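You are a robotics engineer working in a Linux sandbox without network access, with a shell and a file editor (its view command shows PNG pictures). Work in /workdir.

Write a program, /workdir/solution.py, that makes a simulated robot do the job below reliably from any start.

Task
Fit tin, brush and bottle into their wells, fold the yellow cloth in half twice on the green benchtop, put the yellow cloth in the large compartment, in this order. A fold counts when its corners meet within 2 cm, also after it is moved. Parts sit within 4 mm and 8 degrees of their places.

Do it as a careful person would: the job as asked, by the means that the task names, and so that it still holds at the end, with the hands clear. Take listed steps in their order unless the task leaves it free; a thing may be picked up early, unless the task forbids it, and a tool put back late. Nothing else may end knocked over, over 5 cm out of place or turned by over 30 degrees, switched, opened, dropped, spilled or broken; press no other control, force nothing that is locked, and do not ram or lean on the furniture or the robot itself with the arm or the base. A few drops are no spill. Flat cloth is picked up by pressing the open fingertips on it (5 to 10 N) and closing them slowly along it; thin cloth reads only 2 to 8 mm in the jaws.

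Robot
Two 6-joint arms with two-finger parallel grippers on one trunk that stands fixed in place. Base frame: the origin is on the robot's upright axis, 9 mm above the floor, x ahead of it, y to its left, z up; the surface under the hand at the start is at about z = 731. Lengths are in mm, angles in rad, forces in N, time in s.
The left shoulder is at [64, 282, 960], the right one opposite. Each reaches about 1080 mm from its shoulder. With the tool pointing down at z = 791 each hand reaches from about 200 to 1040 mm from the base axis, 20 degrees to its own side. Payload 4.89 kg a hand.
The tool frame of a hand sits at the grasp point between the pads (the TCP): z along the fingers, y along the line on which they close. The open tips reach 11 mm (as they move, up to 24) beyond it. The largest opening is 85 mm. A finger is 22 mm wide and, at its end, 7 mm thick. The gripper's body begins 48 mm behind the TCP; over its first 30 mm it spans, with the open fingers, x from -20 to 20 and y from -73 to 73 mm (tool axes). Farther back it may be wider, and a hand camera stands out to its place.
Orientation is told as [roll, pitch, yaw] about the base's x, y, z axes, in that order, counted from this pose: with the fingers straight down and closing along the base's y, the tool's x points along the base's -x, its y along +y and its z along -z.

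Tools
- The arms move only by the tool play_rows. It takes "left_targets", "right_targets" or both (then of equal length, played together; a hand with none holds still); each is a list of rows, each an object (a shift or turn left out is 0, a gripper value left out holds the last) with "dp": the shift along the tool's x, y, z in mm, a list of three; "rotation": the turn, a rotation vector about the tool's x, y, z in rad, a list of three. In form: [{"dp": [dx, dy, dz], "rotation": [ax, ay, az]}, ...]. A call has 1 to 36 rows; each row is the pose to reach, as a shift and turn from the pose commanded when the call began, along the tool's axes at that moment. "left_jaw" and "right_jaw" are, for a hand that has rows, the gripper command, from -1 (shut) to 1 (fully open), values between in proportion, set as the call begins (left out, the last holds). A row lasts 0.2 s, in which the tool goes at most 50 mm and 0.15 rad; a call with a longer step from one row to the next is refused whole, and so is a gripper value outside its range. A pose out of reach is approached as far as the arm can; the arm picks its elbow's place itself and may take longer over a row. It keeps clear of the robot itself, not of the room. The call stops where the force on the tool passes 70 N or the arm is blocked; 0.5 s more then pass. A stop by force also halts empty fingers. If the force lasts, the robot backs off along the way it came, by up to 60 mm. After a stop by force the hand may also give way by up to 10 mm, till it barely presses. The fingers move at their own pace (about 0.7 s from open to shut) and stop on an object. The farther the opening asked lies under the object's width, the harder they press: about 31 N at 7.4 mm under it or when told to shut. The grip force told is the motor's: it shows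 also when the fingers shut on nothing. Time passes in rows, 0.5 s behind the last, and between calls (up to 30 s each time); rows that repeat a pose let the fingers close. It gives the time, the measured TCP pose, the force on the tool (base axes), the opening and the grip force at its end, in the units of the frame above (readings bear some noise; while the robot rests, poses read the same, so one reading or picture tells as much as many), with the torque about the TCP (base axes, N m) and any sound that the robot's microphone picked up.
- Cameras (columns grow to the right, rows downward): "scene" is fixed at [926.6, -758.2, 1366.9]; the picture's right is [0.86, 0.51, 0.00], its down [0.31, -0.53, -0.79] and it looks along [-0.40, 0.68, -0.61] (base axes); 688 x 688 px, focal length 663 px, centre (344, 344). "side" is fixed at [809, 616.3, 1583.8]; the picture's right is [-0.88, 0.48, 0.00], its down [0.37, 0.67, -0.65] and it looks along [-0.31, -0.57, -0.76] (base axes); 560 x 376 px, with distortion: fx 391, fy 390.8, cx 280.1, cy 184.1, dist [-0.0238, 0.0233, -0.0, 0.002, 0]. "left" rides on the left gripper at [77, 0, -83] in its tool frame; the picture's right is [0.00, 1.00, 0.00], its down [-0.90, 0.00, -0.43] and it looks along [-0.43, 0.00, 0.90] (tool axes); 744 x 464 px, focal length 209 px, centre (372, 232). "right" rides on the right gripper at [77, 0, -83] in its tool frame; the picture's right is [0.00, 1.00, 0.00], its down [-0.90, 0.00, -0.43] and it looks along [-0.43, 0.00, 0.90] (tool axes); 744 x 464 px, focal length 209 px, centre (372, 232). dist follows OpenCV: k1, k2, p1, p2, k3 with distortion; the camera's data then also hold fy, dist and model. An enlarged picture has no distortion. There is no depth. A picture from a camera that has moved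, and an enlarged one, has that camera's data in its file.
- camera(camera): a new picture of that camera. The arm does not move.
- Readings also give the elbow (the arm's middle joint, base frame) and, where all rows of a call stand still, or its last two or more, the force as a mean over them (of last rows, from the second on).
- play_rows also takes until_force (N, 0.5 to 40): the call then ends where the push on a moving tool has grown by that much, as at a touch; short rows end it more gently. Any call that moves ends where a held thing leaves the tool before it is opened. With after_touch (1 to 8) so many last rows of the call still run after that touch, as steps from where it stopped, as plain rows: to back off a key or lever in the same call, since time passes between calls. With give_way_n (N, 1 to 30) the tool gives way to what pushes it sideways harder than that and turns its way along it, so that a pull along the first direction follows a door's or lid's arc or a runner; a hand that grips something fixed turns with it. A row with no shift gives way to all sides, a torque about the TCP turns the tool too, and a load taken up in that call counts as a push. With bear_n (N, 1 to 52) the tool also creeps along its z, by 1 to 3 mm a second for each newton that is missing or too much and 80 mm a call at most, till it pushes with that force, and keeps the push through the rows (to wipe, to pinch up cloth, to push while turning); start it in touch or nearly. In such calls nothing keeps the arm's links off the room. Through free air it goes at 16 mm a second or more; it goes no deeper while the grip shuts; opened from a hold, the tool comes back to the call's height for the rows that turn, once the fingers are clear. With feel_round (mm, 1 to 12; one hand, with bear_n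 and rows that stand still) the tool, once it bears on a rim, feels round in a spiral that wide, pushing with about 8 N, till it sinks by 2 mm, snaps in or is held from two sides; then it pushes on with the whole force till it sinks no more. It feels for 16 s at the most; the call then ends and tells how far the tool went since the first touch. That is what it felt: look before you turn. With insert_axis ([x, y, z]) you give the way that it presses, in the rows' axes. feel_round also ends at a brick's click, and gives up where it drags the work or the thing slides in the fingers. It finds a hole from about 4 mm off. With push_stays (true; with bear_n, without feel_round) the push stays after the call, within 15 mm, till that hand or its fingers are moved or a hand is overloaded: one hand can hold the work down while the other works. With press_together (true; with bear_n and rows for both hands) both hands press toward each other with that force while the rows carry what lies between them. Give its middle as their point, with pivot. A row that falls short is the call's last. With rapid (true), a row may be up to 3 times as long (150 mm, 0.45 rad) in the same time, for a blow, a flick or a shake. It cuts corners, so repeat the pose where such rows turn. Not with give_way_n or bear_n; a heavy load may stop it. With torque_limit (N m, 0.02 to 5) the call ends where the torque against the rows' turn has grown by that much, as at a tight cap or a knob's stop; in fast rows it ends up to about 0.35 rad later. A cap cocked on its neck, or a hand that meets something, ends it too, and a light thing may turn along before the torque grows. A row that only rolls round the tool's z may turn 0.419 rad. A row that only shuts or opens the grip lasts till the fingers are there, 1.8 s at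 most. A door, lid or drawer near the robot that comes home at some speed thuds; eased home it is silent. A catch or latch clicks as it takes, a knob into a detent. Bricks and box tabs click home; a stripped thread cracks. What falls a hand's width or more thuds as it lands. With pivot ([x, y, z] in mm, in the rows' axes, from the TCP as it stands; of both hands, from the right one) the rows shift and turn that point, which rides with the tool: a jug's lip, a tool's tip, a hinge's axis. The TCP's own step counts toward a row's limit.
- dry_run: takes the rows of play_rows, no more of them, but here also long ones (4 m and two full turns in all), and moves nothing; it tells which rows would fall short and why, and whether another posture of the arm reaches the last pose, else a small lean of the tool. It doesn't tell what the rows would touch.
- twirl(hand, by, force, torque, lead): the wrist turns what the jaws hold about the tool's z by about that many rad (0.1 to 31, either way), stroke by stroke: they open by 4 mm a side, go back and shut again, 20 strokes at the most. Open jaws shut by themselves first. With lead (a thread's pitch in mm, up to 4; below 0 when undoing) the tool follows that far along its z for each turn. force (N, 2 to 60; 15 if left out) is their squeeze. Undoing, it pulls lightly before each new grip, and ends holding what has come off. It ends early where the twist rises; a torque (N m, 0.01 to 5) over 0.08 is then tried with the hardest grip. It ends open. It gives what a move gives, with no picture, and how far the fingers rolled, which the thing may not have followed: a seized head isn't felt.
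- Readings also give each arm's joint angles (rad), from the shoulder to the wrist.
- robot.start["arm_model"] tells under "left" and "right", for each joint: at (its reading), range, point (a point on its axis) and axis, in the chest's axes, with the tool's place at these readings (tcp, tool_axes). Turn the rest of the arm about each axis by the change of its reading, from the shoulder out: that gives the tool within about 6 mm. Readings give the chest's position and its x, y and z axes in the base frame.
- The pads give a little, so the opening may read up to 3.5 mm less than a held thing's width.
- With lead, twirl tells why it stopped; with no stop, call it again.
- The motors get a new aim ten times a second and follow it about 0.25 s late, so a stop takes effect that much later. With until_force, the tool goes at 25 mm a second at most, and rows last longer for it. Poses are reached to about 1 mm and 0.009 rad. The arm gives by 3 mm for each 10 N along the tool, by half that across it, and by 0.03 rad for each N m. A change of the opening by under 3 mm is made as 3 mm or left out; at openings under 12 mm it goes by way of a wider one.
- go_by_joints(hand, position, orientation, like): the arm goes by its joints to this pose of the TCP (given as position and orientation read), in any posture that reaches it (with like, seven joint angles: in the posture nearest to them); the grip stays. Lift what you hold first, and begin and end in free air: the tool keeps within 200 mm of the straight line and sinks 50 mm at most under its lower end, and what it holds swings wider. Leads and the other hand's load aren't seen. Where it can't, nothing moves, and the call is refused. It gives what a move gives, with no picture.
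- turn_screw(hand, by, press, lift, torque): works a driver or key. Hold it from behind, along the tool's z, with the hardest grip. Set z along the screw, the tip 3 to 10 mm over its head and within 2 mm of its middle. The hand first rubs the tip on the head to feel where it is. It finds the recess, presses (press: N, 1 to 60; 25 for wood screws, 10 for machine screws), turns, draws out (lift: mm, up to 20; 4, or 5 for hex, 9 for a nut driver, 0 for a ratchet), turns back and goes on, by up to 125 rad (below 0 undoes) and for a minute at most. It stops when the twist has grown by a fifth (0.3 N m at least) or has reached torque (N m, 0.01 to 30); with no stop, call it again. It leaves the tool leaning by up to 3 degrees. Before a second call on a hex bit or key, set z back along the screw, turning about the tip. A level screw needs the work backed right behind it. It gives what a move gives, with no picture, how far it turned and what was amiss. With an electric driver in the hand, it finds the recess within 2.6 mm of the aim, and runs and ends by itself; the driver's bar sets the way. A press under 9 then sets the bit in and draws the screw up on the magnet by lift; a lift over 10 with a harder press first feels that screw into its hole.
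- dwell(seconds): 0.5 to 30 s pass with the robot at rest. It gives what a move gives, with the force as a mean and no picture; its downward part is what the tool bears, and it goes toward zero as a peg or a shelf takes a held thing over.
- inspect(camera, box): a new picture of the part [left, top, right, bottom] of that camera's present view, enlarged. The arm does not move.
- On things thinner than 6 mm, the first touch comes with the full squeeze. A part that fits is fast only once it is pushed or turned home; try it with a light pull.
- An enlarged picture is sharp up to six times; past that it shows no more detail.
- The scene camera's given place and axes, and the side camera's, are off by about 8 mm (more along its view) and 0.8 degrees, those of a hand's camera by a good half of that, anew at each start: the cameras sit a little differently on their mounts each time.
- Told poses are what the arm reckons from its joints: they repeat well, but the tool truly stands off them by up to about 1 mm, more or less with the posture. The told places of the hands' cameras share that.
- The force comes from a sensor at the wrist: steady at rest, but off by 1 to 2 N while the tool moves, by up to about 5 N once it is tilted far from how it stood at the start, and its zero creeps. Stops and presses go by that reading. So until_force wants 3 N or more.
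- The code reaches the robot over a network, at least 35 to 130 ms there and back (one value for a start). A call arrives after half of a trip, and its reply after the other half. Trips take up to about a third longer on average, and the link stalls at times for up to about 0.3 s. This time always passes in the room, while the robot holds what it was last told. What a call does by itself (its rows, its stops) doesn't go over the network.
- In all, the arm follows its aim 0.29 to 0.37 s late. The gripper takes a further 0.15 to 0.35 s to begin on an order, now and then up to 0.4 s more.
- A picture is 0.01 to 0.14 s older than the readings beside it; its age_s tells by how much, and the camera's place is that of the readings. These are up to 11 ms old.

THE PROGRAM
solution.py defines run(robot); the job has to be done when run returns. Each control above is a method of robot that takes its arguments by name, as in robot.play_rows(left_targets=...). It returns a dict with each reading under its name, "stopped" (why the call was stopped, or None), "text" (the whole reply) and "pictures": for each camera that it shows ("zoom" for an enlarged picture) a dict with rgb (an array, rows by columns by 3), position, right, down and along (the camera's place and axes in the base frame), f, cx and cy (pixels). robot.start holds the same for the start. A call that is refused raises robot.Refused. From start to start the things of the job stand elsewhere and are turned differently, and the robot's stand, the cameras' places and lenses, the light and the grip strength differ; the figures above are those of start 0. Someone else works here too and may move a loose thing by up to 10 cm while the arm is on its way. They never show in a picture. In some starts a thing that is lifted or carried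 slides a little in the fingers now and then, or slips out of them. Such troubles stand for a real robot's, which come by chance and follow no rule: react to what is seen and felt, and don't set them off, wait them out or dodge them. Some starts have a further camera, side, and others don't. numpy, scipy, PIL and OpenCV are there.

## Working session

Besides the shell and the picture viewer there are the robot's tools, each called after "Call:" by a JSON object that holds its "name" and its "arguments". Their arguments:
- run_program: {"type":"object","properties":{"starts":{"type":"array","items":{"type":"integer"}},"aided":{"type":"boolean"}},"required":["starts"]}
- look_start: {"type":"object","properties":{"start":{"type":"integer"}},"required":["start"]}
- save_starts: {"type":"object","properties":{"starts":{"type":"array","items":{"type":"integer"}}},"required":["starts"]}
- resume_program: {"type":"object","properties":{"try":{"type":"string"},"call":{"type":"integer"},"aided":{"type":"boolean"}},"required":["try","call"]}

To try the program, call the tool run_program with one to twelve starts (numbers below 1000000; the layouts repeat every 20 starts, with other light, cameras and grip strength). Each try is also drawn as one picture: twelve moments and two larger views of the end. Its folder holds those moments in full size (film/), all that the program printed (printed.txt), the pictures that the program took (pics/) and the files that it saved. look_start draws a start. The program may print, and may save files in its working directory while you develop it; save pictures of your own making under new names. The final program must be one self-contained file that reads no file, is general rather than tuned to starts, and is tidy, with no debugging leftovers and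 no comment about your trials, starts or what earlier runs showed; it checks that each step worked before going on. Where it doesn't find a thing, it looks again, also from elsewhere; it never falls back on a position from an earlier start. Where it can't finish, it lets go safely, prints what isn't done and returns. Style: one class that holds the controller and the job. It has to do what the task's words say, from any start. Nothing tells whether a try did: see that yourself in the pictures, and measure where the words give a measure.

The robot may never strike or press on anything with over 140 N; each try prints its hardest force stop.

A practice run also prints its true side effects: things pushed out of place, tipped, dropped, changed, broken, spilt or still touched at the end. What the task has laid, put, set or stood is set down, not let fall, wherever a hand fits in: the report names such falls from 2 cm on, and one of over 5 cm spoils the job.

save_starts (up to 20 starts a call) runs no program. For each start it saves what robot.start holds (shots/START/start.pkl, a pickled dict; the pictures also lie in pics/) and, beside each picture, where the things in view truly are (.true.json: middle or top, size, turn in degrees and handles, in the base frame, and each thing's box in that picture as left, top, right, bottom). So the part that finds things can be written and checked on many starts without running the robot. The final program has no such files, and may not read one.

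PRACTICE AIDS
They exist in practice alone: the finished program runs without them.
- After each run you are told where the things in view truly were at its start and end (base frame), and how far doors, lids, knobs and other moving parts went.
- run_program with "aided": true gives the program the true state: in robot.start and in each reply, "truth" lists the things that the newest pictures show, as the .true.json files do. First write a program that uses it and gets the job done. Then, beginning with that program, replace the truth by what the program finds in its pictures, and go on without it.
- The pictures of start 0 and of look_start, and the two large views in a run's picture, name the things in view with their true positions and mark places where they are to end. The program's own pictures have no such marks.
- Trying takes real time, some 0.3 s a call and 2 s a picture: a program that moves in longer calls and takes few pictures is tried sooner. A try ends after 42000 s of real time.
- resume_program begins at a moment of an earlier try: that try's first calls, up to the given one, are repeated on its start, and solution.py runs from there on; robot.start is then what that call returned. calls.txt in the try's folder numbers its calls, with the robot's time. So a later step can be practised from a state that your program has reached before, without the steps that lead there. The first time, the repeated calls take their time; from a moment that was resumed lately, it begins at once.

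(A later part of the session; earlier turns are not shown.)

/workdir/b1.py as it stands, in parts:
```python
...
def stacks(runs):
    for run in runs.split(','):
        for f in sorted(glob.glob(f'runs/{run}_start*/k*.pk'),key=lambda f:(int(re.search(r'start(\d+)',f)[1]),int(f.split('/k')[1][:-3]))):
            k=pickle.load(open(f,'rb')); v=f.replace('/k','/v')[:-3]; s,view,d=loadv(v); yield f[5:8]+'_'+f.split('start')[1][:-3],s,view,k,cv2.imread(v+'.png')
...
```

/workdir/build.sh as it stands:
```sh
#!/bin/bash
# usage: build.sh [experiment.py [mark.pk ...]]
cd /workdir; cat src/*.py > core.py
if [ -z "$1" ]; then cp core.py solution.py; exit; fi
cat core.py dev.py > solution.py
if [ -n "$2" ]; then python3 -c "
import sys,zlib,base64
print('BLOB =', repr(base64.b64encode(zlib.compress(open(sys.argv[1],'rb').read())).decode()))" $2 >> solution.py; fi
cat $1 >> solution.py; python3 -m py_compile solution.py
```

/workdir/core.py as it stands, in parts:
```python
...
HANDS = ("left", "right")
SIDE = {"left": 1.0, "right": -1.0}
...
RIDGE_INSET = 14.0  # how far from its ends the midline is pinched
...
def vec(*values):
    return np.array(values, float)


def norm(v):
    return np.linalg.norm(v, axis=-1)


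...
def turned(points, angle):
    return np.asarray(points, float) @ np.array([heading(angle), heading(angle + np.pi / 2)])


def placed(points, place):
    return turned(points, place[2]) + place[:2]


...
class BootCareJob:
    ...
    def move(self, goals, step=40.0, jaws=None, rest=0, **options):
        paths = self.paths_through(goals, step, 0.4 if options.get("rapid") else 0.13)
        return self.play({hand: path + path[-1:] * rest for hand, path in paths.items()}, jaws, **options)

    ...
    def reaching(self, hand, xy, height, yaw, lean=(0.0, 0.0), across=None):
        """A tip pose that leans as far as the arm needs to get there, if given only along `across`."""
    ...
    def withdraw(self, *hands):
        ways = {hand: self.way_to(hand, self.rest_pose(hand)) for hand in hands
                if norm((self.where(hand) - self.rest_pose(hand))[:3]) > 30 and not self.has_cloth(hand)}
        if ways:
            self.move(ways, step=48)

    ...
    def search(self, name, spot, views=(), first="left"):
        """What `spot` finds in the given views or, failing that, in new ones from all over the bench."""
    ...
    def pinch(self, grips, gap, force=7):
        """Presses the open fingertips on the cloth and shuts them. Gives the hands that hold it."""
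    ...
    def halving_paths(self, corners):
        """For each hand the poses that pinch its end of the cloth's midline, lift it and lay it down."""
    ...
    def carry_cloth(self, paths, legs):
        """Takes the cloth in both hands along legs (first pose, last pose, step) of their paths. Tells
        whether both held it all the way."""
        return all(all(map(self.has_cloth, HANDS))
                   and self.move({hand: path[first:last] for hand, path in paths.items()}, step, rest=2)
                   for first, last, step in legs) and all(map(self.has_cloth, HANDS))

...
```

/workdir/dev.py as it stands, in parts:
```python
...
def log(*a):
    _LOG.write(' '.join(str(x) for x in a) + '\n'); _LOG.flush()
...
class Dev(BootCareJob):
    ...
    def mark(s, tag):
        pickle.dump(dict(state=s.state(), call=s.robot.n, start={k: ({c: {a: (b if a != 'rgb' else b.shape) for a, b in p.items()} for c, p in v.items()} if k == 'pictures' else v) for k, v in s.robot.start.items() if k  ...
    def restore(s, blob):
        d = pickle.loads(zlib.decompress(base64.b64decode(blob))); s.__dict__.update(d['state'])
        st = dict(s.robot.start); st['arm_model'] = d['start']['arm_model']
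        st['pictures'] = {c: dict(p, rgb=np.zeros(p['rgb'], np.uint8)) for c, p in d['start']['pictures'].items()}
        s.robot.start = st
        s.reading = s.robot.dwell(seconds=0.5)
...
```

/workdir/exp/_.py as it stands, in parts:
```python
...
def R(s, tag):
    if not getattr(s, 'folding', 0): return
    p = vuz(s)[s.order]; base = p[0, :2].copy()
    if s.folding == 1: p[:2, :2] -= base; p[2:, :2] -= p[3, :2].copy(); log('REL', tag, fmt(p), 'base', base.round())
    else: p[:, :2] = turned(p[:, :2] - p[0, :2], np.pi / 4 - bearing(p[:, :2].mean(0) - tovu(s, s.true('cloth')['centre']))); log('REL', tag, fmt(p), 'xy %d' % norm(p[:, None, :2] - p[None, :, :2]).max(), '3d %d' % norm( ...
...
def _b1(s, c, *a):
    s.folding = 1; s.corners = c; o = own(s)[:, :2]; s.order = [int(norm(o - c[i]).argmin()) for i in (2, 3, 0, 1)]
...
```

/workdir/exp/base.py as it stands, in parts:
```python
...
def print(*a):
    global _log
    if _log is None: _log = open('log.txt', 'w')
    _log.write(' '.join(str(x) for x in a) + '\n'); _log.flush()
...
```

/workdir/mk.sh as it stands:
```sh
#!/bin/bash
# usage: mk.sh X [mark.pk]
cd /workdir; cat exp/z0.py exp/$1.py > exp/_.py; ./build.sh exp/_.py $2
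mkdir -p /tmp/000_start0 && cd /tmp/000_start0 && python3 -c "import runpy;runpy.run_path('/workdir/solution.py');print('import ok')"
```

```bash
cd /workdir && cut -c1-160 runs/103_start2/log.txt && ./mk.sh z3
```

```text
SEE [5 245s] (-304 407 9) (-315 102 17) (-8 82 2) (1 389 11) open 1.0 quad [312. 317. 314. 311.] stray 5 [-0.  4.  5.  4.]
ABOVE left 8 blunt 7 z 11 in 9
ABOVE right 11 blunt 5 z 2 in 3
MARK flat1 call 11
REL down (0 0 1) (-3 -1 16) (6 -1 19) (0 0 1) base [-38. 479.]
W [2.6, 2.6]
REL fold1 (0 0 1) (-3 -2 16) (6 -1 19) (0 0 1) base [-39. 479.]
SEE [25 307s] (-41 477 16) (-332 385 19) (-338 386 1) (-39 479 1) open 0.51 quad [321. 159. 319. 156.] stray 18 [17.  3.  5.  2.]
REL judged (0 0 1) (-3 -2 16) (6 -1 19) (0 0 1) base [-39. 479.]
JUDGE -7.5
MARK once1 call 25
WIDTHS [2.9, 2.6] (25 1 -35) (26 -1 -36)
REL fold2 (0 0 1) (-3 0 16) (-10 14 45) (-9 15 50) xy 17 3d 52 base [-42. 473.]
REL down (0 0 1) (-3 0 16) (-10 14 45) (-9 15 50) xy 17 3d 52 base [-42. 473.]
W [2.9, 3.2]
SEE [39 348s] (-43 475 3) (-30 485 1) (-33 488 7) (-43 475 1) open 0.28 quad [167. 167. 161. 159.] stray 10 [ 1. 10.  3.  1.]
REL judged (0 0 1) (0 0 3) (16 5 1) (14 10 7) xy 17 3d 18 base [-43. 475.]
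JUDGE -9.2
REL patted (0 0 1) (0 0 3) (16 5 1) (13 10 5) xy 16 3d 16 base [-43. 475.]
[46 367s] box [ 633.41 -589.83   -0.23] err [0.2 1. ]
MARK twice1 call 46
REL down (0 0 5) (-1 7 6) (4 15 5) (-2 17 10) xy 17 3d 17 base [-264. -272.]
W [0.0, 4.5]
REL stowed (0 0 5) (-2 6 6) (3 13 5) (-2 15 10) xy 15 3d 15 base [-264. -272.]
[57 411s] box [ 633.45 -589.97   -0.23] err [0.2 0.8]
SEE [60 414s] (-269 -275 6) (-277 -269 5) (-278 -275 10) (-264 -272 5) open 0.25 quad [153. 160. 156. 170.] stray 8 [ 4. -0.  4.  7.]
REL judged (0 0 5) (-2 6 6) (3 13 5) (-2 15 10) xy 15 3d 15 base [-264. -272.]
JUDGE -5.0
STOW True [60 414s]
MARK boxed1 call 60
True
END 416.6 real 430.03420639038086 cpu 2.565843082
import ok
```

Call:
{"name": "run_program", "arguments": {"starts": [22,25,26,27,29,30,31,32,34,36,38,39], "aided": true}}

```text
start 22: the program ran to its end; ended at 690 s after 253 calls; force stops 0; side effects: none; picture: runs/104_start22/film.png
truly, at the start (base frame, mm): red balm tin middle [628.0, 229.0, 752.0], turned -89.0 degrees; boot brush middle [532.0, -122.0, 753.0], turned -160.0 degrees; small oil bottle middle [511.0, -32.0, 772.0], turned 55.0 degrees; yellow cloth middle [776.0, -64.0, 760.0], its own corners [[734.0, 43.0, 740.0], [759.0, -67.0, 740.0], [892.0, -172.0, 740.0], [702.0, -55.0, 742.0]], 27% lying open; green benchtop top [758.0, -275.0, 739.0], turned -103.0 degrees; large compartment top [494.0, -558.0, 743.0], turned -103.0 degrees; black care box middle [533.0, -567.0, 754.0], turned -103.0 degrees
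truly, at the end (base frame, mm): red balm tin middle [649.0, -523.0, 770.0], turned 126.0 degrees; boot brush middle [631.0, -601.0, 771.0], turned 77.0 degrees; small oil bottle middle [616.0, -668.0, 790.0], turned -56.0 degrees; yellow cloth middle [502.0, -552.0, 748.0], its own corners [[457.0, -462.0, 746.0], [451.0, -456.0, 745.0], [449.0, -458.0, 752.0], [452.0, -462.0, 744.0]], 26% lying open; green benchtop top [758.0, -275.0, 739.0], turned -103.0 degrees; large compartment top [494.0, -558.0, 743.0], turned -103.0 degrees; black care box middle [533.0, -567.0, 754.0], turned -103.0 degrees

start 25: the program ran to its end; ended at 786 s after 310 calls; force stops 0; side effects: none; picture: runs/104_start25/film.png
truly, at the start (base frame, mm): red balm tin middle [408.0, 463.0, 745.0], turned -81.0 degrees; boot brush middle [518.0, 260.0, 746.0], turned 65.0 degrees; small oil bottle middle [447.0, 398.0, 765.0], turned -127.0 degrees; yellow cloth middle [661.0, 397.0, 750.0], its own corners [[655.0, 551.0, 733.0], [651.0, 394.0, 733.0], [760.0, 289.0, 733.0], [572.0, 398.0, 737.0]], 31% lying open; green benchtop top [769.0, 146.0, 732.0], turned -78.0 degrees; large compartment top [650.0, -222.0, 736.0], turned -78.0 degrees; black care box middle [689.0, -214.0, 747.0], turned -78.0 degrees
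truly, at the end (base frame, mm): red balm tin middle [782.0, -125.0, 763.0], turned -15.0 degrees; boot brush middle [796.0, -202.0, 764.0], turned -80.0 degrees; small oil bottle middle [807.0, -270.0, 783.0], turned 104.0 degrees; yellow cloth middle [649.0, -223.0, 741.0], its own corners [[557.0, -168.0, 737.0], [559.0, -166.0, 745.0], [559.0, -165.0, 747.0], [562.0, -175.0, 753.0]], 25% lying open; green benchtop top [769.0, 146.0, 732.0], turned -78.0 degrees; large compartment top [653.0, -217.0, 736.0], turned -79.0 degrees

start 26: the program ran to its end; ended at 839 s after 321 calls; force stops 0; side effects: none; picture: runs/104_start26/film.png
truly, at the start (base frame, mm): red balm tin middle [578.0, 585.0, 743.0], turned 2.0 degrees; boot brush middle [542.0, 415.0, 745.0], turned -42.0 degrees; small oil bottle middle [530.0, 292.0, 764.0], turned -160.0 degrees; yellow cloth middle [711.0, 398.0, 749.0], its own corners [[642.0, 492.0, 732.0], [693.0, 392.0, 732.0], [860.0, 345.0, 732.0], [628.0, 364.0, 732.0]], 30% lying open; green benchtop top [827.0, 205.0, 731.0], turned -77.0 degrees; large compartment top [712.0, -165.0, 735.0], turned -77.0 degrees; black care box middle [751.0, -156.0, 746.0], turned -77.0 degrees
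truly, at the end (base frame, mm): red balm tin middle [837.0, -66.0, 761.0], turned 70.0 degrees; boot brush middle [854.0, -145.0, 763.0], turned -77.0 degrees; small oil bottle middle [870.0, -212.0, 782.0], turned 76.0 degrees; yellow cloth middle [713.0, -179.0, 740.0], its own corners [[620.0, -136.0, 738.0], [619.0, -140.0, 736.0], [614.0, -137.0, 748.0], [614.0, -133.0, 739.0]], 25% lying open; green benchtop top [827.0, 205.0, 731.0], turned -77.0 degrees; large compartment top [712.0, -165.0, 735.0], turned -77.0 degrees

start 27: the program ran to its end; ended at 771 s after 292 calls; force stops 0; side effects: none; picture: runs/104_start27/film.png
truly, at the start (base frame, mm): red balm tin middle [418.0, 394.0, 745.0], turned -27.0 degrees; boot brush middle [400.0, 174.0, 746.0], turned -174.0 degrees; small oil bottle middle [362.0, 95.0, 765.0], turned -62.0 degrees; yellow cloth middle [579.0, 266.0, 754.0], its own corners [[534.0, 379.0, 734.0], [537.0, 259.0, 733.0], [706.0, 198.0, 733.0], [491.0, 245.0, 734.0]], 28% lying open; green benchtop top [666.0, 54.0, 732.0], turned -81.0 degrees; large compartment top [526.0, -307.0, 736.0], turned -81.0 degrees; black care box middle [565.0, -301.0, 747.0], turned -81.0 degrees
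truly, at the end (base frame, mm): red balm tin middle [657.0, -216.0, 763.0], turned -165.0 degrees; boot brush middle [670.0, -297.0, 764.0], turned 99.0 degrees; small oil bottle middle [681.0, -365.0, 783.0], turned 170.0 degrees; yellow cloth middle [526.0, -311.0, 743.0], its own corners [[442.0, -254.0, 739.0], [434.0, -251.0, 740.0], [435.0, -252.0, 742.0], [437.0, -264.0, 740.0]], 25% lying open; green benchtop top [666.0, 54.0, 732.0], turned -81.0 degrees; large compartment top [526.0, -307.0, 736.0], turned -81.0 degrees; cone spring middle [714.0, -920.0, 763.0], turned -81.0 degrees

start 29: the program ran to its end; ended at 653 s after 249 calls; force stops 0; side effects: none; picture: runs/104_start29/film.png
truly, at the start (base frame, mm): red balm tin middle [491.0, 303.0, 749.0], turned -18.0 degrees; boot brush middle [509.0, 181.0, 751.0], turned -135.0 degrees; small oil bottle middle [426.0, -58.0, 770.0], turned -17.0 degrees; yellow cloth middle [691.0, 160.0, 757.0], its own corners [[706.0, 282.0, 738.0], [652.0, 162.0, 743.0], [747.0, 19.0, 738.0], [602.0, 196.0, 738.0]], 30% lying open; green benchtop top [727.0, -160.0, 737.0], turned -96.0 degrees; large compartment top [501.0, -475.0, 741.0], turned -96.0 degrees; black care box middle [541.0, -478.0, 752.0], turned -96.0 degrees
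truly, at the end (base frame, mm): red balm tin middle [649.0, -421.0, 767.0], turned -163.0 degrees; boot brush middle [642.0, -499.0, 769.0], turned 84.0 degrees; small oil bottle middle [635.0, -570.0, 788.0], turned -142.0 degrees; yellow cloth middle [498.0, -472.0, 746.0], its own corners [[436.0, -393.0, 746.0], [433.0, -386.0, 750.0], [431.0, -391.0, 756.0], [429.0, -392.0, 742.0]], 26% lying open; green benchtop top [727.0, -160.0, 737.0], turned -96.0 degrees; large compartment top [501.0, -475.0, 741.0], turned -96.0 degrees; black care box middle [541.0, -478.0, 752.0], turned -96.0 degrees

start 30: the program ran to its end; ended at 797 s after 315 calls; force stops 0; side effects: none; picture: runs/104_start30/film.png
truly, at the start (base frame, mm): red balm tin middle [568.0, 313.0, 757.0], turned -148.0 degrees; boot brush middle [477.0, 149.0, 758.0], turned -110.0 degrees; small oil bottle middle [481.0, -33.0, 777.0], turned -100.0 degrees; yellow cloth middle [687.0, 252.0, 764.0], its own corners [[662.0, 369.0, 745.0], [666.0, 253.0, 745.0], [794.0, 146.0, 745.0], [590.0, 246.0, 745.0]], 29% lying open; green benchtop top [740.0, -72.0, 744.0], turned -92.0 degrees; large compartment top [536.0, -401.0, 748.0], turned -92.0 degrees; black care box middle [576.0, -402.0, 759.0], turned -92.0 degrees
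truly, at the end (base frame, mm): red balm tin middle [682.0, -337.0, 775.0], turned 94.0 degrees; boot brush middle [680.0, -417.0, 776.0], turned 89.0 degrees; small oil bottle middle [678.0, -486.0, 795.0], turned 138.0 degrees; yellow cloth middle [537.0, -402.0, 757.0], its own corners [[475.0, -325.0, 749.0], [465.0, -318.0, 749.0], [464.0, -319.0, 756.0], [462.0, -338.0, 749.0]], 25% lying open; green benchtop top [740.0, -72.0, 744.0], turned -92.0 degrees; large compartment top [536.0, -401.0, 748.0], turned -92.0 degrees

start 31: the program ran to its end; ended at 1288 s after 476 calls; force stops 0; side effects: none; picture: runs/104_start31/film.png
truly, at the start (base frame, mm): red balm tin middle [584.0, 553.0, 749.0], turned 93.0 degrees; boot brush middle [572.0, 142.0, 750.0], turned 104.0 degrees; small oil bottle middle [523.0, 289.0, 769.0], turned 174.0 degrees; yellow cloth middle [732.0, 376.0, 761.0], its own corners [[670.0, 472.0, 737.0], [728.0, 362.0, 737.0], [844.0, 292.0, 742.0], [680.0, 380.0, 748.0]], 19% lying open; green benchtop top [807.0, 65.0, 736.0], turned -85.0 degrees; large compartment top [640.0, -285.0, 740.0], turned -85.0 degrees; black care box middle [680.0, -281.0, 751.0], turned -85.0 degrees
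truly, at the end (base frame, mm): red balm tin middle [778.0, -205.0, 767.0], turned 164.0 degrees; boot brush middle [785.0, -285.0, 768.0], turned -85.0 degrees; small oil bottle middle [790.0, -353.0, 787.0], turned -80.0 degrees; yellow cloth middle [641.0, -294.0, 746.0], its own corners [[562.0, -225.0, 751.0], [563.0, -229.0, 754.0], [555.0, -228.0, 741.0], [560.0, -228.0, 749.0]], 25% lying open; green benchtop top [807.0, 65.0, 736.0], turned -85.0 degrees; large compartment top [640.0, -285.0, 740.0], turned -85.0 degrees

start 32: the program ran to its end; ended at 695 s after 274 calls; force stops 0; side effects: none; picture: runs/104_start32/film.png
truly, at the start (base frame, mm): red balm tin middle [554.0, 332.0, 755.0], turned -122.0 degrees; boot brush middle [435.0, 129.0, 756.0], turned 151.0 degrees; small oil bottle middle [511.0, 62.0, 775.0], turned -63.0 degrees; yellow cloth middle [684.0, 113.0, 760.0], its own corners [[716.0, 224.0, 743.0], [668.0, 117.0, 743.0], [726.0, -37.0, 743.0], [637.0, 152.0, 743.0]], 28% lying open; green benchtop top [696.0, -180.0, 742.0], turned -96.0 degrees; large compartment top [467.0, -492.0, 746.0], turned -96.0 degrees; black care box middle [506.0, -496.0, 757.0], turned -96.0 degrees
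truly, at the end (base frame, mm): red balm tin middle [616.0, -440.0, 773.0], turned 107.0 degrees; boot brush middle [607.0, -519.0, 774.0], turned 83.0 degrees; small oil bottle middle [600.0, -587.0, 793.0], turned 120.0 degrees; yellow cloth middle [473.0, -488.0, 755.0], its own corners [[417.0, -404.0, 748.0], [411.0, -400.0, 747.0], [411.0, -401.0, 751.0], [412.0, -410.0, 747.0]], 24% lying open; green benchtop top [696.0, -180.0, 742.0], turned -96.0 degrees; large compartment top [467.0, -492.0, 746.0], turned -96.0 degrees; black care box middle [506.0, -496.0, 757.0], turned -96.0 degrees

start 34: the program ran to its end; ended at 846 s after 330 calls; force stops 0; side effects: none; picture: runs/104_start34/film.png
truly, at the start (base frame, mm): red balm tin middle [672.0, 276.0, 762.0], turned 129.0 degrees; boot brush middle [533.0, 233.0, 764.0], turned 138.0 degrees; small oil bottle middle [486.0, -105.0, 783.0], turned 115.0 degrees; yellow cloth middle [725.0, 6.0, 773.0], its own corners [[736.0, 123.0, 751.0], [721.0, 1.0, 751.0], [783.0, -85.0, 760.0], [666.0, 45.0, 751.0]], 23% lying open; green benchtop top [748.0, -240.0, 750.0], turned -100.0 degrees; large compartment top [497.0, -535.0, 754.0], turned -100.0 degrees; black care box middle [536.0, -542.0, 765.0], turned -100.0 degrees
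truly, at the end (base frame, mm): red balm tin middle [650.0, -493.0, 780.0], turned 13.0 degrees; boot brush middle [636.0, -572.0, 782.0], turned 79.0 degrees; small oil bottle middle [622.0, -641.0, 801.0], turned -7.0 degrees; yellow cloth middle [491.0, -540.0, 759.0], its own corners [[427.0, -453.0, 755.0], [430.0, -454.0, 761.0], [433.0, -451.0, 761.0], [432.0, -461.0, 771.0]], 26% lying open; green benchtop top [748.0, -240.0, 750.0], turned -100.0 degrees; large compartment top [497.0, -535.0, 754.0], turned -100.0 degrees; black care box middle [536.0, -542.0, 765.0], turned -100.0 degrees

start 36: the program ran to its end; ended at 638 s after 267 calls; force stops 0; side effects: none; picture: runs/104_start36/film.png
truly, at the start (base frame, mm): red balm tin middle [491.0, 459.0, 755.0], turned 96.0 degrees; boot brush middle [530.0, 76.0, 756.0], turned -158.0 degrees; small oil bottle middle [449.0, 292.0, 775.0], turned 45.0 degrees; yellow cloth middle [678.0, 311.0, 763.0], its own corners [[623.0, 451.0, 743.0], [637.0, 297.0, 743.0], [809.0, 242.0, 743.0], [587.0, 265.0, 743.0]], 30% lying open; green benchtop top [760.0, 91.0, 742.0], turned -80.0 degrees; large compartment top [625.0, -272.0, 746.0], turned -80.0 degrees; black care box middle [664.0, -266.0, 757.0], turned -80.0 degrees
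truly, at the end (base frame, mm): red balm tin middle [756.0, -182.0, 773.0], turned -16.0 degrees; boot brush middle [768.0, -262.0, 774.0], turned 99.0 degrees; small oil bottle middle [779.0, -328.0, 793.0], turned -127.0 degrees; yellow cloth middle [625.0, -282.0, 751.0], its own corners [[533.0, -230.0, 751.0], [533.0, -233.0, 747.0], [534.0, -229.0, 748.0], [534.0, -227.0, 750.0]], 25% lying open; green benchtop top [760.0, 91.0, 742.0], turned -80.0 degrees; large compartment top [625.0, -272.0, 746.0], turned -80.0 degrees

start 38: the program ran to its end; ended at 717 s after 271 calls; force stops 0; side effects: none; picture: runs/104_start38/film.png
truly, at the start (base frame, mm): red balm tin middle [509.0, 326.0, 759.0], turned 32.0 degrees; boot brush middle [447.0, 66.0, 760.0], turned -43.0 degrees; small oil bottle middle [443.0, 196.0, 779.0], turned 77.0 degrees; yellow cloth middle [712.0, 58.0, 766.0], its own corners [[769.0, 191.0, 756.0], [702.0, 45.0, 747.0], [758.0, -41.0, 779.0], [667.0, 89.0, 747.0]], 20% lying open; green benchtop top [704.0, -174.0, 746.0], turned -97.0 degrees; large compartment top [471.0, -483.0, 750.0], turned -97.0 degrees; black care box middle [511.0, -488.0, 761.0], turned -97.0 degrees
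truly, at the end (base frame, mm): red balm tin middle [621.0, -432.0, 777.0], turned -120.0 degrees; boot brush middle [612.0, -512.0, 778.0], turned -97.0 degrees; small oil bottle middle [604.0, -582.0, 797.0], turned -70.0 degrees; yellow cloth middle [471.0, -493.0, 755.0], its own corners [[403.0, -410.0, 751.0], [404.0, -411.0, 756.0], [404.0, -409.0, 758.0], [406.0, -424.0, 769.0]], 25% lying open; green benchtop top [704.0, -174.0, 746.0], turned -97.0 degrees; large compartment top [471.0, -483.0, 750.0], turned -97.0 degrees; black care box middle [511.0, -488.0, 761.0], turned -97.0 degrees

start 39: the program ran to its end; ended at 728 s after 277 calls; force stops 0; side effects: none; picture: runs/104_start39/film.png
truly, at the start (base frame, mm): red balm tin middle [386.0, 344.0, 747.0], turned -136.0 degrees; boot brush middle [438.0, 3.0, 748.0], turned -159.0 degrees; small oil bottle middle [555.0, 134.0, 767.0], turned 29.0 degrees; yellow cloth middle [600.0, 255.0, 754.0], its own corners [[574.0, 378.0, 737.0], [599.0, 251.0, 735.0], [705.0, 143.0, 735.0], [518.0, 275.0, 744.0]], 29% lying open; green benchtop top [714.0, 61.0, 734.0], turned -82.0 degrees; large compartment top [570.0, -299.0, 738.0], turned -82.0 degrees; black care box middle [610.0, -293.0, 749.0], turned -82.0 degrees
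truly, at the end (base frame, mm): red balm tin middle [707.0, -209.0, 765.0], turned 83.0 degrees; boot brush middle [717.0, -287.0, 766.0], turned 97.0 degrees; small oil bottle middle [724.0, -357.0, 785.0], turned -98.0 degrees; yellow cloth middle [564.0, -298.0, 742.0], its own corners [[480.0, -240.0, 744.0], [480.0, -232.0, 743.0], [474.0, -238.0, 750.0], [478.0, -241.0, 743.0]], 27% lying open; green benchtop top [714.0, 61.0, 734.0], turned -82.0 degrees; large compartment top [573.0, -294.0, 738.0], turned -83.0 degrees
```

```bash
cd /workdir; cp -r src src_old_104; for d in runs/104_start*; do echo "== $d  sees: $(grep -c SEE $d/log.txt)"; grep -E "ABOVE|REL (judged|patted)|JUDGE|WIDTHS|LOST|Trace|Error|END|REOPEN" $d/log.txt | sed -e 's/base.*//' | cut -c1-100 | tr '\n' '|' | sed -e 's/|JUDGE/ J/g' -e 's/|ABOVE right/ R/g' | tr '|' '\n'; grep VERDICT $d/log.txt | sed 's/VERDICT//' | tr '\n' ' '; echo; done
```

```text
== runs/104_start22  sees: 7
ABOVE left 194 blunt 6 z 12 in 7 R 197 blunt 4 z 4 in 1
REL judged (0 0 0) (12 18 8) (10 3 20) (0 0 4)  J -7.0
WIDTHS [2.6, 2.6] (23 1 -27) (23 -1 -29)
REL judged (0 0 0) (19 13 2) (23 19 0) (23 22 8) xy 31 3d 32  J -8.2
REL patted (0 0 0) (19 13 2) (23 20 0) (24 22 8) xy 31 3d 32 
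REL judged (0 0 4) (1 -5 6) (5 3 6) (3 4 12) xy 8 3d 10  J -5.5
END 690.4 real 951.7293231487274 cpu 8.267725451
 tin [ 0.4 -0.9] foot 18 tilt 0  brush [-0.3 -0.8] foot 18 tilt 0  bottle [-0.4 -0.4] foot 18 tilt 0 
== runs/104_start25  sees: 8
ABOVE left 253 blunt 4 z 6 in 3 R 256 blunt 6 z 12 in 7
REL judged (0 0 0) (-4 -4 16) (-1 4 17) (0 0 8)  J -8.7
WIDTHS [2.7, 2.7] (25 0 -32) (28 -1 -25)
REL judged (0 0 0) (2 1 6) (4 5 8) (-3 6 9) xy 7 3d 11  J -7.2
REL patted (0 0 0) (2 2 6) (4 6 8) (-2 7 8) xy 7 3d 11 
REL judged (0 0 4) (1 -2 12) (2 -3 14) (-8 -3 20) xy 10 3d 18  J -2.4
END 785.8 real 999.0121629238129 cpu 9.681806329
 tin [ 0.3 -0.8] foot 17 tilt 0  brush [0.1 0.9] foot 17 tilt 0  bottle [-1.2  0.8] foot 17 tilt 0 
== runs/104_start26  sees: 9
ABOVE left 225 blunt 1 z 1 in -0 R 228 blunt 9 z 18 in 7
ABOVE left 264 blunt 5 z 15 in 4 R 267 blunt 0 z 6 in -2
REL judged (0 0 1) (1 -2 15) (4 -1 3) (0 0 1)  J -8.6
WIDTHS [2.4, 2.4] (25 1 -28) (25 -9 -30)
REL judged (0 0 1) (2 -1 2) (10 6 3) (7 10 10) xy 12 3d 15  J -11.2
REL patted (0 0 1) (2 0 2) (10 6 3) (8 11 10) xy 13 3d 16 
REL judged (0 0 5) (3 -2 7) (8 2 8) (5 4 17) xy 8 3d 13  J -7.1
END 838.6 real 1119.1289329528809 cpu 9.303622788
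 tin [1.6 0.6] foot 18 tilt 0  brush [ 0.3 -0.5] foot 18 tilt 0  bottle [ 0.4 -0.4] foot 18 tilt 0 
== runs/104_start27  sees: 9
ABOVE left 234 blunt 4 z 1 in 2 R 237 blunt 2 z 1 in 0
REL judged (0 0 9) (6 -10 18) (8 -6 20) (0 0 5)  J -6.5
WIDTHS [2.3, 2.3] (26 7 -28) (28 -1 -35)
REL judged (0 0 3) (6 -3 4) (8 6 3) (9 9 4) xy 12 3d 12  J -8.8
REL patted (0 0 2) (6 -3 3) (9 5 3) (9 9 3) xy 12 3d 12 
REL judged (0 0 8) (9 -7 7) (13 0 8) (12 -1 10) xy 13 3d 13  J -6.5
END 770.5 real 1136.83341050148 cpu 8.363392713
 tin [0.5 1.6] foot 18 tilt 0  brush [ 0.9 -0.4] foot 18 tilt 0  bottle [ 1.1 -0.3] foot 18 tilt 0 
== runs/104_start29  sees: 7
ABOVE left 190 blunt 7 z 11 in 9 R 193 blunt 4 z 8 in 4
REL judged (0 0 1) (14 14 12) (5 3 3) (0 0 1)  J -7.3
WIDTHS [2.6, 2.6] (26 0 -27) (26 -4 -31)
REL judged (0 0 1) (18 11 3) (27 19 6) (27 20 12) xy 33 3d 35  J -9.9
REL patted (0 0 1) (18 11 2) (27 19 4) (27 21 11) xy 34 3d 36 
REL judged (0 0 5) (0 -7 9) (6 -3 13) (1 -2 19) xy 7 3d 14  J -8.3
END 653.1 real 917.6874887943268 cpu 8.042923458
 tin [-0.5 -0.5] foot 18 tilt 0  brush [0.6 1.1] foot 18 tilt 0  bottle [ 0.5 -1.3] foot 18 tilt 0 
== runs/104_start30  sees: 9
ABOVE left 256 blunt 5 z 10 in 6 R 259 blunt 2 z -0 in 1
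REL judged (0 0 0) (3 3 4) (16 -5 22) (0 0 0)  J -3.7
WIDTHS [2.4, 2.4] (26 6 -26) (27 0 -30)
REL judged (0 0 0) (4 1 0) (10 9 0) (13 12 6) xy 17 3d 19  J -7.6
REL patted (0 0 0) (4 2 0) (10 10 0) (13 12 6) xy 17 3d 18 
REL judged (0 0 4) (14 -12 4) (20 -2 4) (19 -1 10) xy 20 3d 20  J -4.9
END 797.4 real 1151.9886441230774 cpu 9.609523338
 tin [-0.5  0.6] foot 16 tilt 0  brush [-0.1  0.6] foot 16 tilt 0  bottle [-0.1  0.5] foot 16 tilt 0 
== runs/104_start31  sees: 21
ABOVE left 300 blunt 6 z 3 in 4 R 303 blunt 3 z -0 in 2
REL judged (0 0 2) (-2 2 11) (1 2 6) (0 0 6)  J -5.9
WIDTHS [2.3, 2.3] (24 1 -38) (27 0 -30)
REL judged (0 0 1) (-2 5 0) (10 11 8) (0 14 9) xy 15 3d 16  J -6.1
REL patted (0 0 0) (-2 6 0) (9 11 4) (0 14 5) xy 14 3d 14 
REL judged (0 0 4) (-1 -4 6) (5 -9 12) (-5 -4 12) xy 11 3d 13  J 0.0
REOPEN
ABOVE left 418 blunt 6 z 9 in 5 R 421 blunt 6 z 2 in 5
REL judged (0 0 0) (0 1 7) (4 2 3) (0 0 0)  J -6.2
WIDTHS [2.3, 2.1] (23 0 -32) (22 -1 -32)
REL judged (0 0 0) (1 1 7) (8 5 11) (8 5 12) xy 9 3d 15  J -4.9
REL patted (0 0 0) (1 2 6) (8 6 10) (8 6 12) xy 9 3d 15 
REL judged (0 0 4) (0 -5 12) (2 -7 14) (-2 -8 17) xy 8 3d 15  J -3.3
END 1288.0 real 2081.936688184738 cpu 13.372794322
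 tin [0.1 0.3] foot 17 tilt 0  brush [0.5 0. ] foot 17 tilt 0  bottle [-0.2  0.8] foot 17 tilt 0 
== runs/104_start32  sees: 7
ABOVE left 215 blunt 8 z 15 in 8 R 218 blunt 5 z 1 in 4
REL judged (0 0 1) (4 -1 18) (9 1 17) (0 0 6)  J -6.1
WIDTHS [2.3, 2.3] (22 0 -29) (19 0 -32)
REL judged (0 0 1) (7 0 3) (10 7 2) (13 8 7) xy 14 3d 16  J -7.7
REL patted (0 0 1) (7 0 3) (10 8 2) (13 9 7) xy 15 3d 16 
REL judged (0 0 5) (7 -4 6) (10 3 5) (9 2 9) xy 10 3d 10  J -7.4
END 694.5 real 907.6094622612 cpu 8.92245385
 tin [-0.2  0.2] foot 18 tilt 0  brush [-0.3  0.7] foot 18 tilt 0  bottle [0.5 1.2] foot 18 tilt 0 
== runs/104_start34  sees: 11
ABOVE left 193 blunt 1 z 4 in 0 R 196 blunt 10 z 9 in 9
ABOVE left 271 blunt -1 z 1 in -1 R 274 blunt 5 z 9 in 4
REL judged (0 0 0) (1 -4 18) (4 -2 18) (0 0 0)  J -7.8
WIDTHS [2.3, 2.3] (21 1 -29) (26 -2 -28)
REL judged (0 0 0) (5 1 3) (8 4 5) (0 7 15) xy 8 3d 16  J -6.5
REL patted (0 0 0) (5 2 1) (9 5 2) (0 7 12) xy 10 3d 13 
REL judged (0 0 4) (0 -3 10) (3 -6 10) (-7 -6 20) xy 10 3d 18  J -4.6
END 846.4 real 1301.663501739502 cpu 9.638360547
 tin [-0.2  0.3] foot 17 tilt 0  brush [ 0.4 -0.1] foot 17 tilt 0  bottle [-0.9 -1.3] foot 17 tilt 0 
== runs/104_start36  sees: 7
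ABOVE left 210 blunt 4 z 4 in 3 R 213 blunt -2 z 0 in -2
REL judged (0 0 0) (5 0 7) (7 -5 18) (0 0 2)  J -7.3
WIDTHS [2.4, 2.0] (19 0 -29) (21 -1 -32)
REL judged (0 0 0) (6 0 2) (11 3 3) (11 8 3) xy 13 3d 13  J -9.1
REL patted (0 0 0) (5 -1 2) (10 1 2) (11 7 3) xy 12 3d 13 
REL judged (0 0 4) (4 -2 5) (6 -3 7) (3 -1 8) xy 6 3d 6  J -5.6
END 638.5 real 842.7907054424286 cpu 8.807711594
 tin [0.5 0.2] foot 17 tilt 0  brush [ 0.1 -0.7] foot 17 tilt 0  bottle [0.4 1.4] foot 17 tilt 0 
== runs/104_start38  sees: 8
ABOVE left 212 blunt 3 z 8 in 1 R 215 blunt 7 z 10 in 5
REL judged (0 0 0) (-4 -2 14) (-19 14 12) (0 0 0)  J -6.3
WIDTHS [2.4, 2.9] (24 1 -33) (17 -10 -20)
REL judged (0 0 0) (-1 2 2) (1 11 2) (-13 3 20) xy 15 3d 23  J -7.6
REL patted (0 0 0) (-1 2 2) (1 12 2) (-8 10 18) xy 12 3d 21 
REL judged (0 0 4) (-1 -1 10) (1 -1 12) (-14 -4 22) xy 15 3d 23  J -1.0
END 716.7 real 1048.2755041122437 cpu 8.722944287
 tin [-0.4  1.1] foot 18 tilt 0  brush [0.3 0.5] foot 18 tilt 0  bottle [ 0.6 -1. ] foot 18 tilt 0 
== runs/104_start39  sees: 9
ABOVE left 219 blunt 5 z 1 in 4 R 222 blunt 3 z 5 in 1
REL judged (0 0 10) (1 3 17) (11 -4 16) (0 0 2)  J -9.1
WIDTHS [2.4, 2.4] (26 2 -28) (28 1 -31)
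REL judged (0 0 3) (1 2 5) (8 1 5) (7 8 12) xy 10 3d 14  J -11.3
REL patted (0 0 2) (1 2 4) (8 1 4) (7 8 11) xy 10 3d 14 
REL judged (0 0 9) (1 -2 10) (9 -4 9) (4 3 16) xy 9 3d 11  J -9.2
END 727.5 real 1042.890516281128 cpu 8.501673654
 tin [ 0.5 -1. ] foot 18 tilt 0  brush [0.8 0.4] foot 18 tilt 0  bottle [-0.6 -1.1] foot 18 tilt 0 
```

```bash
cd /workdir && cat > a21.py <<'EOF'
import glob, re, numpy as np, sys
rows = []
for run in sys.argv[1:]:
  for d in sorted(glob.glob(f'runs/{run}_start*')):
    prev = None; lay = False; pin = ''; seq = []
    for l in open(d + '/log.txt'):
        if 'REOPEN' in l: break
        if l.startswith('  pinch'): pin = l
        if 'lay_out True' in l: lay = True
        if l.startswith('SEE'):
            P = np.array(re.findall(r'\((-?\d+) (-?\d+) (-?\d+)\)', l), float); op = float(re.search(r'open (\S+)', l).group(1))
            if op > 0.8:
                far = np.argsort(-P[:, 0])[:2]
                seq.append(('L' + ','.join(re.findall(r"'[lr](\d:\d+)'", pin)) if lay else 'i') + '[' + ' '.join(('F' if i in far else 'n') + '%d' % P[i, 2] for i in range(4)) + ']')
            lay = False
    print(d[5:], ' '.join(seq[-7:]))
EOF
python3 a21.py 102 104
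```

```text
102_start0 L0:1,3:6[n3 F0 F0 n0] i[n3 F0 F0 n0] L1:1,2:1[F0 n12 n8 F8] i[F0 n13 n7 F8]
102_start1 L0:40,3:1[n1 F17 F1 n13] L1:4,2:1[F1 n2 n10 F1] i[F1 n3 n10 F1]
102_start10 L0:1,3:63[n1 F2 F1 n9] L1:1,2:2[F16 n9 n11 F21] i[F10 n10 n7 F8]
102_start12 L3:1,2:2[F1 F1 n1 n29] L1:1,2:3[F6 n18 n4 F20] i[F6 n14 n4 F11]
102_start13 L1:1,2:1[F4 n4 n7 F1]
102_start15 L0:2,1:4[n9 n10 F1 F9] i[n9 n10 F1 F3]
102_start17 L1:63,2:2[F7 n1 n28 F25] L0:0,3:10[n1 F1 F16 n1] i[n1 F1 F11 n1]
102_start3 L0:2,1:2[n11 n14 F9 F12] i[n5 n14 F9 F12]
102_start4 L3:7,2:1[F0 F2 n16 n7] L0:12,1:15[n18 n3 F0 F17] i[n18 n14 F0 F13] i[n18 n16 F0 F14] L3:4,2:2[F0 F3 n11 n0] L0:15,1:15[n15 n8 F0 F7] i[n15 n17 F0 F7]
102_start5 L3:1,2:2[F1 F2 n1 n8] L1:1,2:3[F8 n10 n12 F27] i[F8 n10 n12 F9]
102_start6 L3:15,0:2[n1 F1 F1 n1] L1:2,2:1[F1 n1 n1 F16] i[F1 n1 n1 F16]
102_start8 L3:2,2:2[F1 F1 n17 n14] L0:1,1:1[n11 n17 F1 F12] i[n11 n17 F1 F12]
104_start22 L3:0,2:4[F0 F0 n4 n10] L0:2,1:5[n12 n16 F4 F12] i[n8 n14 F4 F12]
104_start25 L1:1,2:1[F6 n13 n10 F12] i[F6 n14 n10 F12]
104_start26 L1:1,2:0[F1 n1 n1 F20] i[F1 n1 n1 F18] L0:2,3:4[n12 F15 F6 n2] i[n8 F15 F6 n2]
104_start27 L0:12,1:27[n6 n5 F1 F19] L3:4,2:1[F1 F1 n12 n8] L0:13,1:14[n16 n17 F1 F1] i[n15 n16 F1 F1]
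104_start29 L0:2,1:1[n9 n6 F7 F11] i[n7 n1 F8 F11]
104_start30 L0:0,1:1[n0 n10 F0 F12] i[n0 n20 F0 F10]
104_start31 L0:1,1:1[n21 n16 F10 F11] L3:3,2:2[F3 F0 n0 n11] i[F3 F0 n0 n8]
104_start32 L3:1,2:2[F1 F1 n7 n31] L0:3,1:2[n13 n13 F1 F15] i[n13 n15 F1 F15]
104_start34 L1:3,2:1[F4 n13 n12 F16] i[F4 n17 n12 F9] L1:2,2:3[F1 n17 n12 F8] i[F1 n16 n11 F9]
104_start36 L2:1,3:20[F0 F4 n11 n25] i[F0 F4 n11 n16]
104_start38 L0:4,3:57[n2 F4 F0 n0] L1:4,2:2[F8 n14 n14 F10] i[F8 n12 n10 F10]
104_start39 L0:7,1:1[n20 n12 F5 F1] i[n19 n11 F5 F1]
```

```bash
cd /workdir && cat > build.sh <<'EOF'
#!/bin/bash
# usage: build.sh [experiment.py [mark.pk ...]]
cd /workdir; cat src/*.py > core.py
if [ -z "$1" ]; then cp core.py solution.py; exit; fi
cat core.py dev.py > solution.py
python3 -c "
import sys,zlib,base64,re
print('BLOBS = {}')
for f in sys.argv[1:]: print('BLOB = BLOBS[%s] =' % re.search(r'start(\d+)', f).group(1), repr(base64.b64encode(zlib.compress(open(f,'rb').read())).decode()))" "${@:2}" >> solution.py
cat $1 >> solution.py; python3 -m py_compile solution.py
EOF
sed -i 's/exp\/_.py \$2/exp\/_.py "${@:2}"/' mk.sh
cat > exp/j7.py <<'EOF'
def hold(s, half, ahead, aside, height, lean=0.7, step=20, tag=''):
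    pl = vec(*placed((ahead, aside), s.ridge), s.ridge[2])
    s.move({h: s.reaching(h, placed((SIDE[h] * (half + 2), 0), pl), height, pl[2], turned((0, lean), pl[2])) for h in HANDS}, step, rest=1)
    R(s, f'{ahead},{aside},{height}')
@guarded
def run(s):
    s.restore(BLOBS[START]); c = s.corners; _b1(s, c)
    half = norm(c[:2].mean(0) - c[2:].mean(0)) / 2 - RIDGE_INSET
    paths = s.halving_paths(c); s.withdraw(*HANDS); s.pinch({h: p[0] for h, p in paths.items()}, 44)
    s.carry_cloth(paths, ((1, 2, 8), (2, -3, 20))); R(s, 'hang'); s.half = half; s.mark('hang')
    s.carry_cloth(paths, ((-3, None, 28),)); R(s, 'laid')
    for w in ((0, -50, 15), (0, -100, 15), (-50, -130, 15), (-50, -130, 60), (-50, -130, 100), (-50, -130, 130), (-50, -130, 165), (0, 300, 165), (0, 260, 148), (0, 200, 142), (0, 150, 135), (0, 110, 120), (0, 60, 90), (0, 0, 50), (0, -40, 15)): hold(s, half, *w)
EOF
./mk.sh j7 runs/104_start{22,29,38}/mark_flat0.pk; grep "MARK flat0" runs/104_start{22,29,38}/log.txt
```

```text
import ok
runs/104_start22/log.txt:MARK flat0 call 197
runs/104_start29/log.txt:MARK flat0 call 193
runs/104_start38/log.txt:MARK flat0 call 215
```

Call:
{"name": "resume_program", "arguments": {"try": "104_start22", "call": 197, "aided": true}}

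```text
start 22: the program ran to its end; ended at 592 s after 25 calls; force stops 0; side effects: care cloth is still touched; picture: runs/105_start22/film.png
truly, at the start (base frame, mm): red balm tin middle [628.0, 229.0, 752.0], turned -89.0 degrees; boot brush middle [532.0, -122.0, 753.0], turned -160.0 degrees; small oil bottle middle [511.0, -32.0, 772.0], turned 55.0 degrees; yellow cloth middle [776.0, -64.0, 760.0], its own corners [[734.0, 43.0, 740.0], [759.0, -67.0, 740.0], [892.0, -172.0, 740.0], [702.0, -55.0, 742.0]], 27% lying open; green benchtop top [758.0, -275.0, 739.0], turned -103.0 degrees; large compartment top [494.0, -558.0, 743.0], turned -103.0 degrees; black care box middle [533.0, -567.0, 754.0], turned -103.0 degrees
truly, at the end (base frame, mm): red balm tin middle [649.0, -523.0, 770.0], turned 126.0 degrees; boot brush middle [631.0, -601.0, 771.0], turned 77.0 degrees; small oil bottle middle [616.0, -668.0, 790.0], turned -56.0 degrees; yellow cloth middle [673.0, 86.0, 743.0], its own corners [[824.0, 169.0, 751.0], [517.0, 140.0, 759.0], [507.0, 145.0, 743.0], [821.0, 173.0, 740.0]], 51% lying open; green benchtop top [758.0, -275.0, 739.0], turned -103.0 degrees; large compartment top [494.0, -558.0, 743.0], turned -103.0 degrees
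```

Call:
{"name": "resume_program", "arguments": {"try": "104_start38", "call": 215, "aided": true}}

```text
start 38: the program ran to its end; ended at 625 s after 25 calls; force stops 0; side effects: care cloth is still touched; picture: runs/106_start38/film.png
truly, at the start (base frame, mm): red balm tin middle [509.0, 326.0, 759.0], turned 32.0 degrees; boot brush middle [447.0, 66.0, 760.0], turned -43.0 degrees; small oil bottle middle [443.0, 196.0, 779.0], turned 77.0 degrees; yellow cloth middle [712.0, 58.0, 766.0], its own corners [[769.0, 191.0, 756.0], [702.0, 45.0, 747.0], [758.0, -41.0, 779.0], [667.0, 89.0, 747.0]], 20% lying open; green benchtop top [704.0, -174.0, 746.0], turned -97.0 degrees; large compartment top [471.0, -483.0, 750.0], turned -97.0 degrees; black care box middle [511.0, -488.0, 761.0], turned -97.0 degrees
truly, at the end (base frame, mm): red balm tin middle [621.0, -432.0, 777.0], turned -120.0 degrees; boot brush middle [612.0, -512.0, 778.0], turned -97.0 degrees; small oil bottle middle [604.0, -582.0, 797.0], turned -70.0 degrees; yellow cloth middle [624.0, 97.0, 751.0], its own corners [[776.0, 184.0, 747.0], [774.0, 176.0, 761.0], [464.0, 156.0, 759.0], [480.0, 146.0, 747.0]], 50% lying open; green benchtop top [704.0, -174.0, 746.0], turned -97.0 degrees; large compartment top [471.0, -483.0, 750.0], turned -97.0 degrees
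```

```bash
cd /workdir; cut -c1-120 runs/105_*/log.txt runs/106_*/log.txt
```

```text
REL hang (0 0 28) (3 17 26) (3 17 32) (0 0 24) base [-102.  634.]
MARK hang call 9
REL laid (0 0 0) (2 1 10) (8 2 20) (0 0 4) base [-50. 486.]
REL 0,-50,15 (0 0 0) (2 0 12) (8 1 20) (0 0 4) base [-36. 440.]
REL 0,-100,15 (0 0 0) (1 1 12) (8 1 20) (0 0 4) base [-20. 392.]
REL -50,-130,15 (0 0 0) (2 0 12) (9 1 20) (0 0 4) base [-58. 348.]
REL -50,-130,60 (0 0 0) (2 0 12) (9 1 20) (0 0 4) base [-52. 326.]
REL -50,-130,100 (0 0 0) (1 2 12) (7 4 16) (0 0 0) base [-41. 292.]
REL -50,-130,130 (0 0 0) (0 10 8) (5 11 12) (0 0 0) base [-28. 251.]
REL -50,-130,165 (0 0 28) (-1 17 32) (3 17 34) (0 0 26) base [-18. 216.]
REL 0,300,165 (0 0 28) (1 16 30) (2 16 34) (0 0 26) base [-98. 629.]
REL 0,260,148 (0 0 8) (1 16 12) (4 15 18) (0 0 10) base [-90. 602.]
REL 0,200,142 (0 0 0) (0 17 8) (3 16 14) (0 0 4) base [-78. 561.]
REL 0,150,135 (0 0 0) (-1 11 10) (4 14 16) (0 0 2) base [-69. 535.]
REL 0,110,120 (0 0 0) (1 3 12) (7 4 16) (0 0 0) base [-63. 518.]
REL 0,60,90 (0 0 0) (2 -1 12) (10 -2 18) (0 0 4) base [-56. 499.]
REL 0,0,50 (0 0 0) (3 -2 12) (11 -4 20) (0 0 4) base [-47. 473.]
REL 0,-40,15 (0 0 0) (4 -3 12) (11 -3 20) (0 0 4) base [-39. 451.]
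END 591.5 real 188.48905658721924 cpu 0.936361542
REL hang (0 0 22) (-11 31 34) (-21 46 28) (0 0 30) base [-11. 548.]
MARK hang call 9
REL laid (0 0 0) (-3 -3 14) (-19 14 12) (0 0 0) base [ 17. 401.]
REL 0,-50,15 (0 0 0) (-3 -3 14) (-18 13 12) (0 0 0) base [ 30. 352.]
REL 0,-100,15 (0 0 0) (-3 -3 14) (-19 13 12) (0 0 0) base [ 41. 302.]
REL -50,-130,15 (0 0 0) (-3 -3 14) (-19 13 12) (0 0 0) base [ -1. 262.]
REL -50,-130,60 (0 0 0) (-2 -3 14) (-18 13 12) (0 0 0) base [  2. 241.]
REL -50,-130,100 (0 0 0) (-3 -2 12) (-16 16 12) (0 0 0) base [ 10. 206.]
REL -50,-130,130 (0 0 0) (-6 8 12) (-15 23 10) (0 0 0) base [ 17. 170.]
REL -50,-130,165 (0 0 26) (-11 17 34) (-26 36 32) (0 0 36) base [ 27. 132.]
REL 0,300,165 (0 0 22) (-9 24 36) (-26 39 30) (0 0 38) base [ -9. 551.]
REL 0,260,148 (0 0 4) (-9 24 18) (-26 38 14) (0 0 18) base [ -5. 522.]
REL 0,200,142 (0 0 0) (-5 10 14) (-27 36 8) (0 0 12) base [  3. 481.]
REL 0,150,135 (0 0 0) (-4 5 14) (-14 23 8) (0 0 2) base [  9. 449.]
REL 0,110,120 (0 0 0) (-2 -2 12) (-16 16 12) (0 0 0) base [ 15. 429.]
REL 0,60,90 (0 0 0) (-1 -8 12) (-16 11 12) (0 0 0) base [ 16. 417.]
REL 0,0,50 (0 0 0) (-1 -8 14) (-17 9 14) (0 0 0) base [ 22. 387.]
REL 0,-40,15 (0 0 0) (-1 -8 14) (-17 8 12) (0 0 0) base [ 28. 364.]
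END 624.9 real 172.11774921417236 cpu 1.054670224
```

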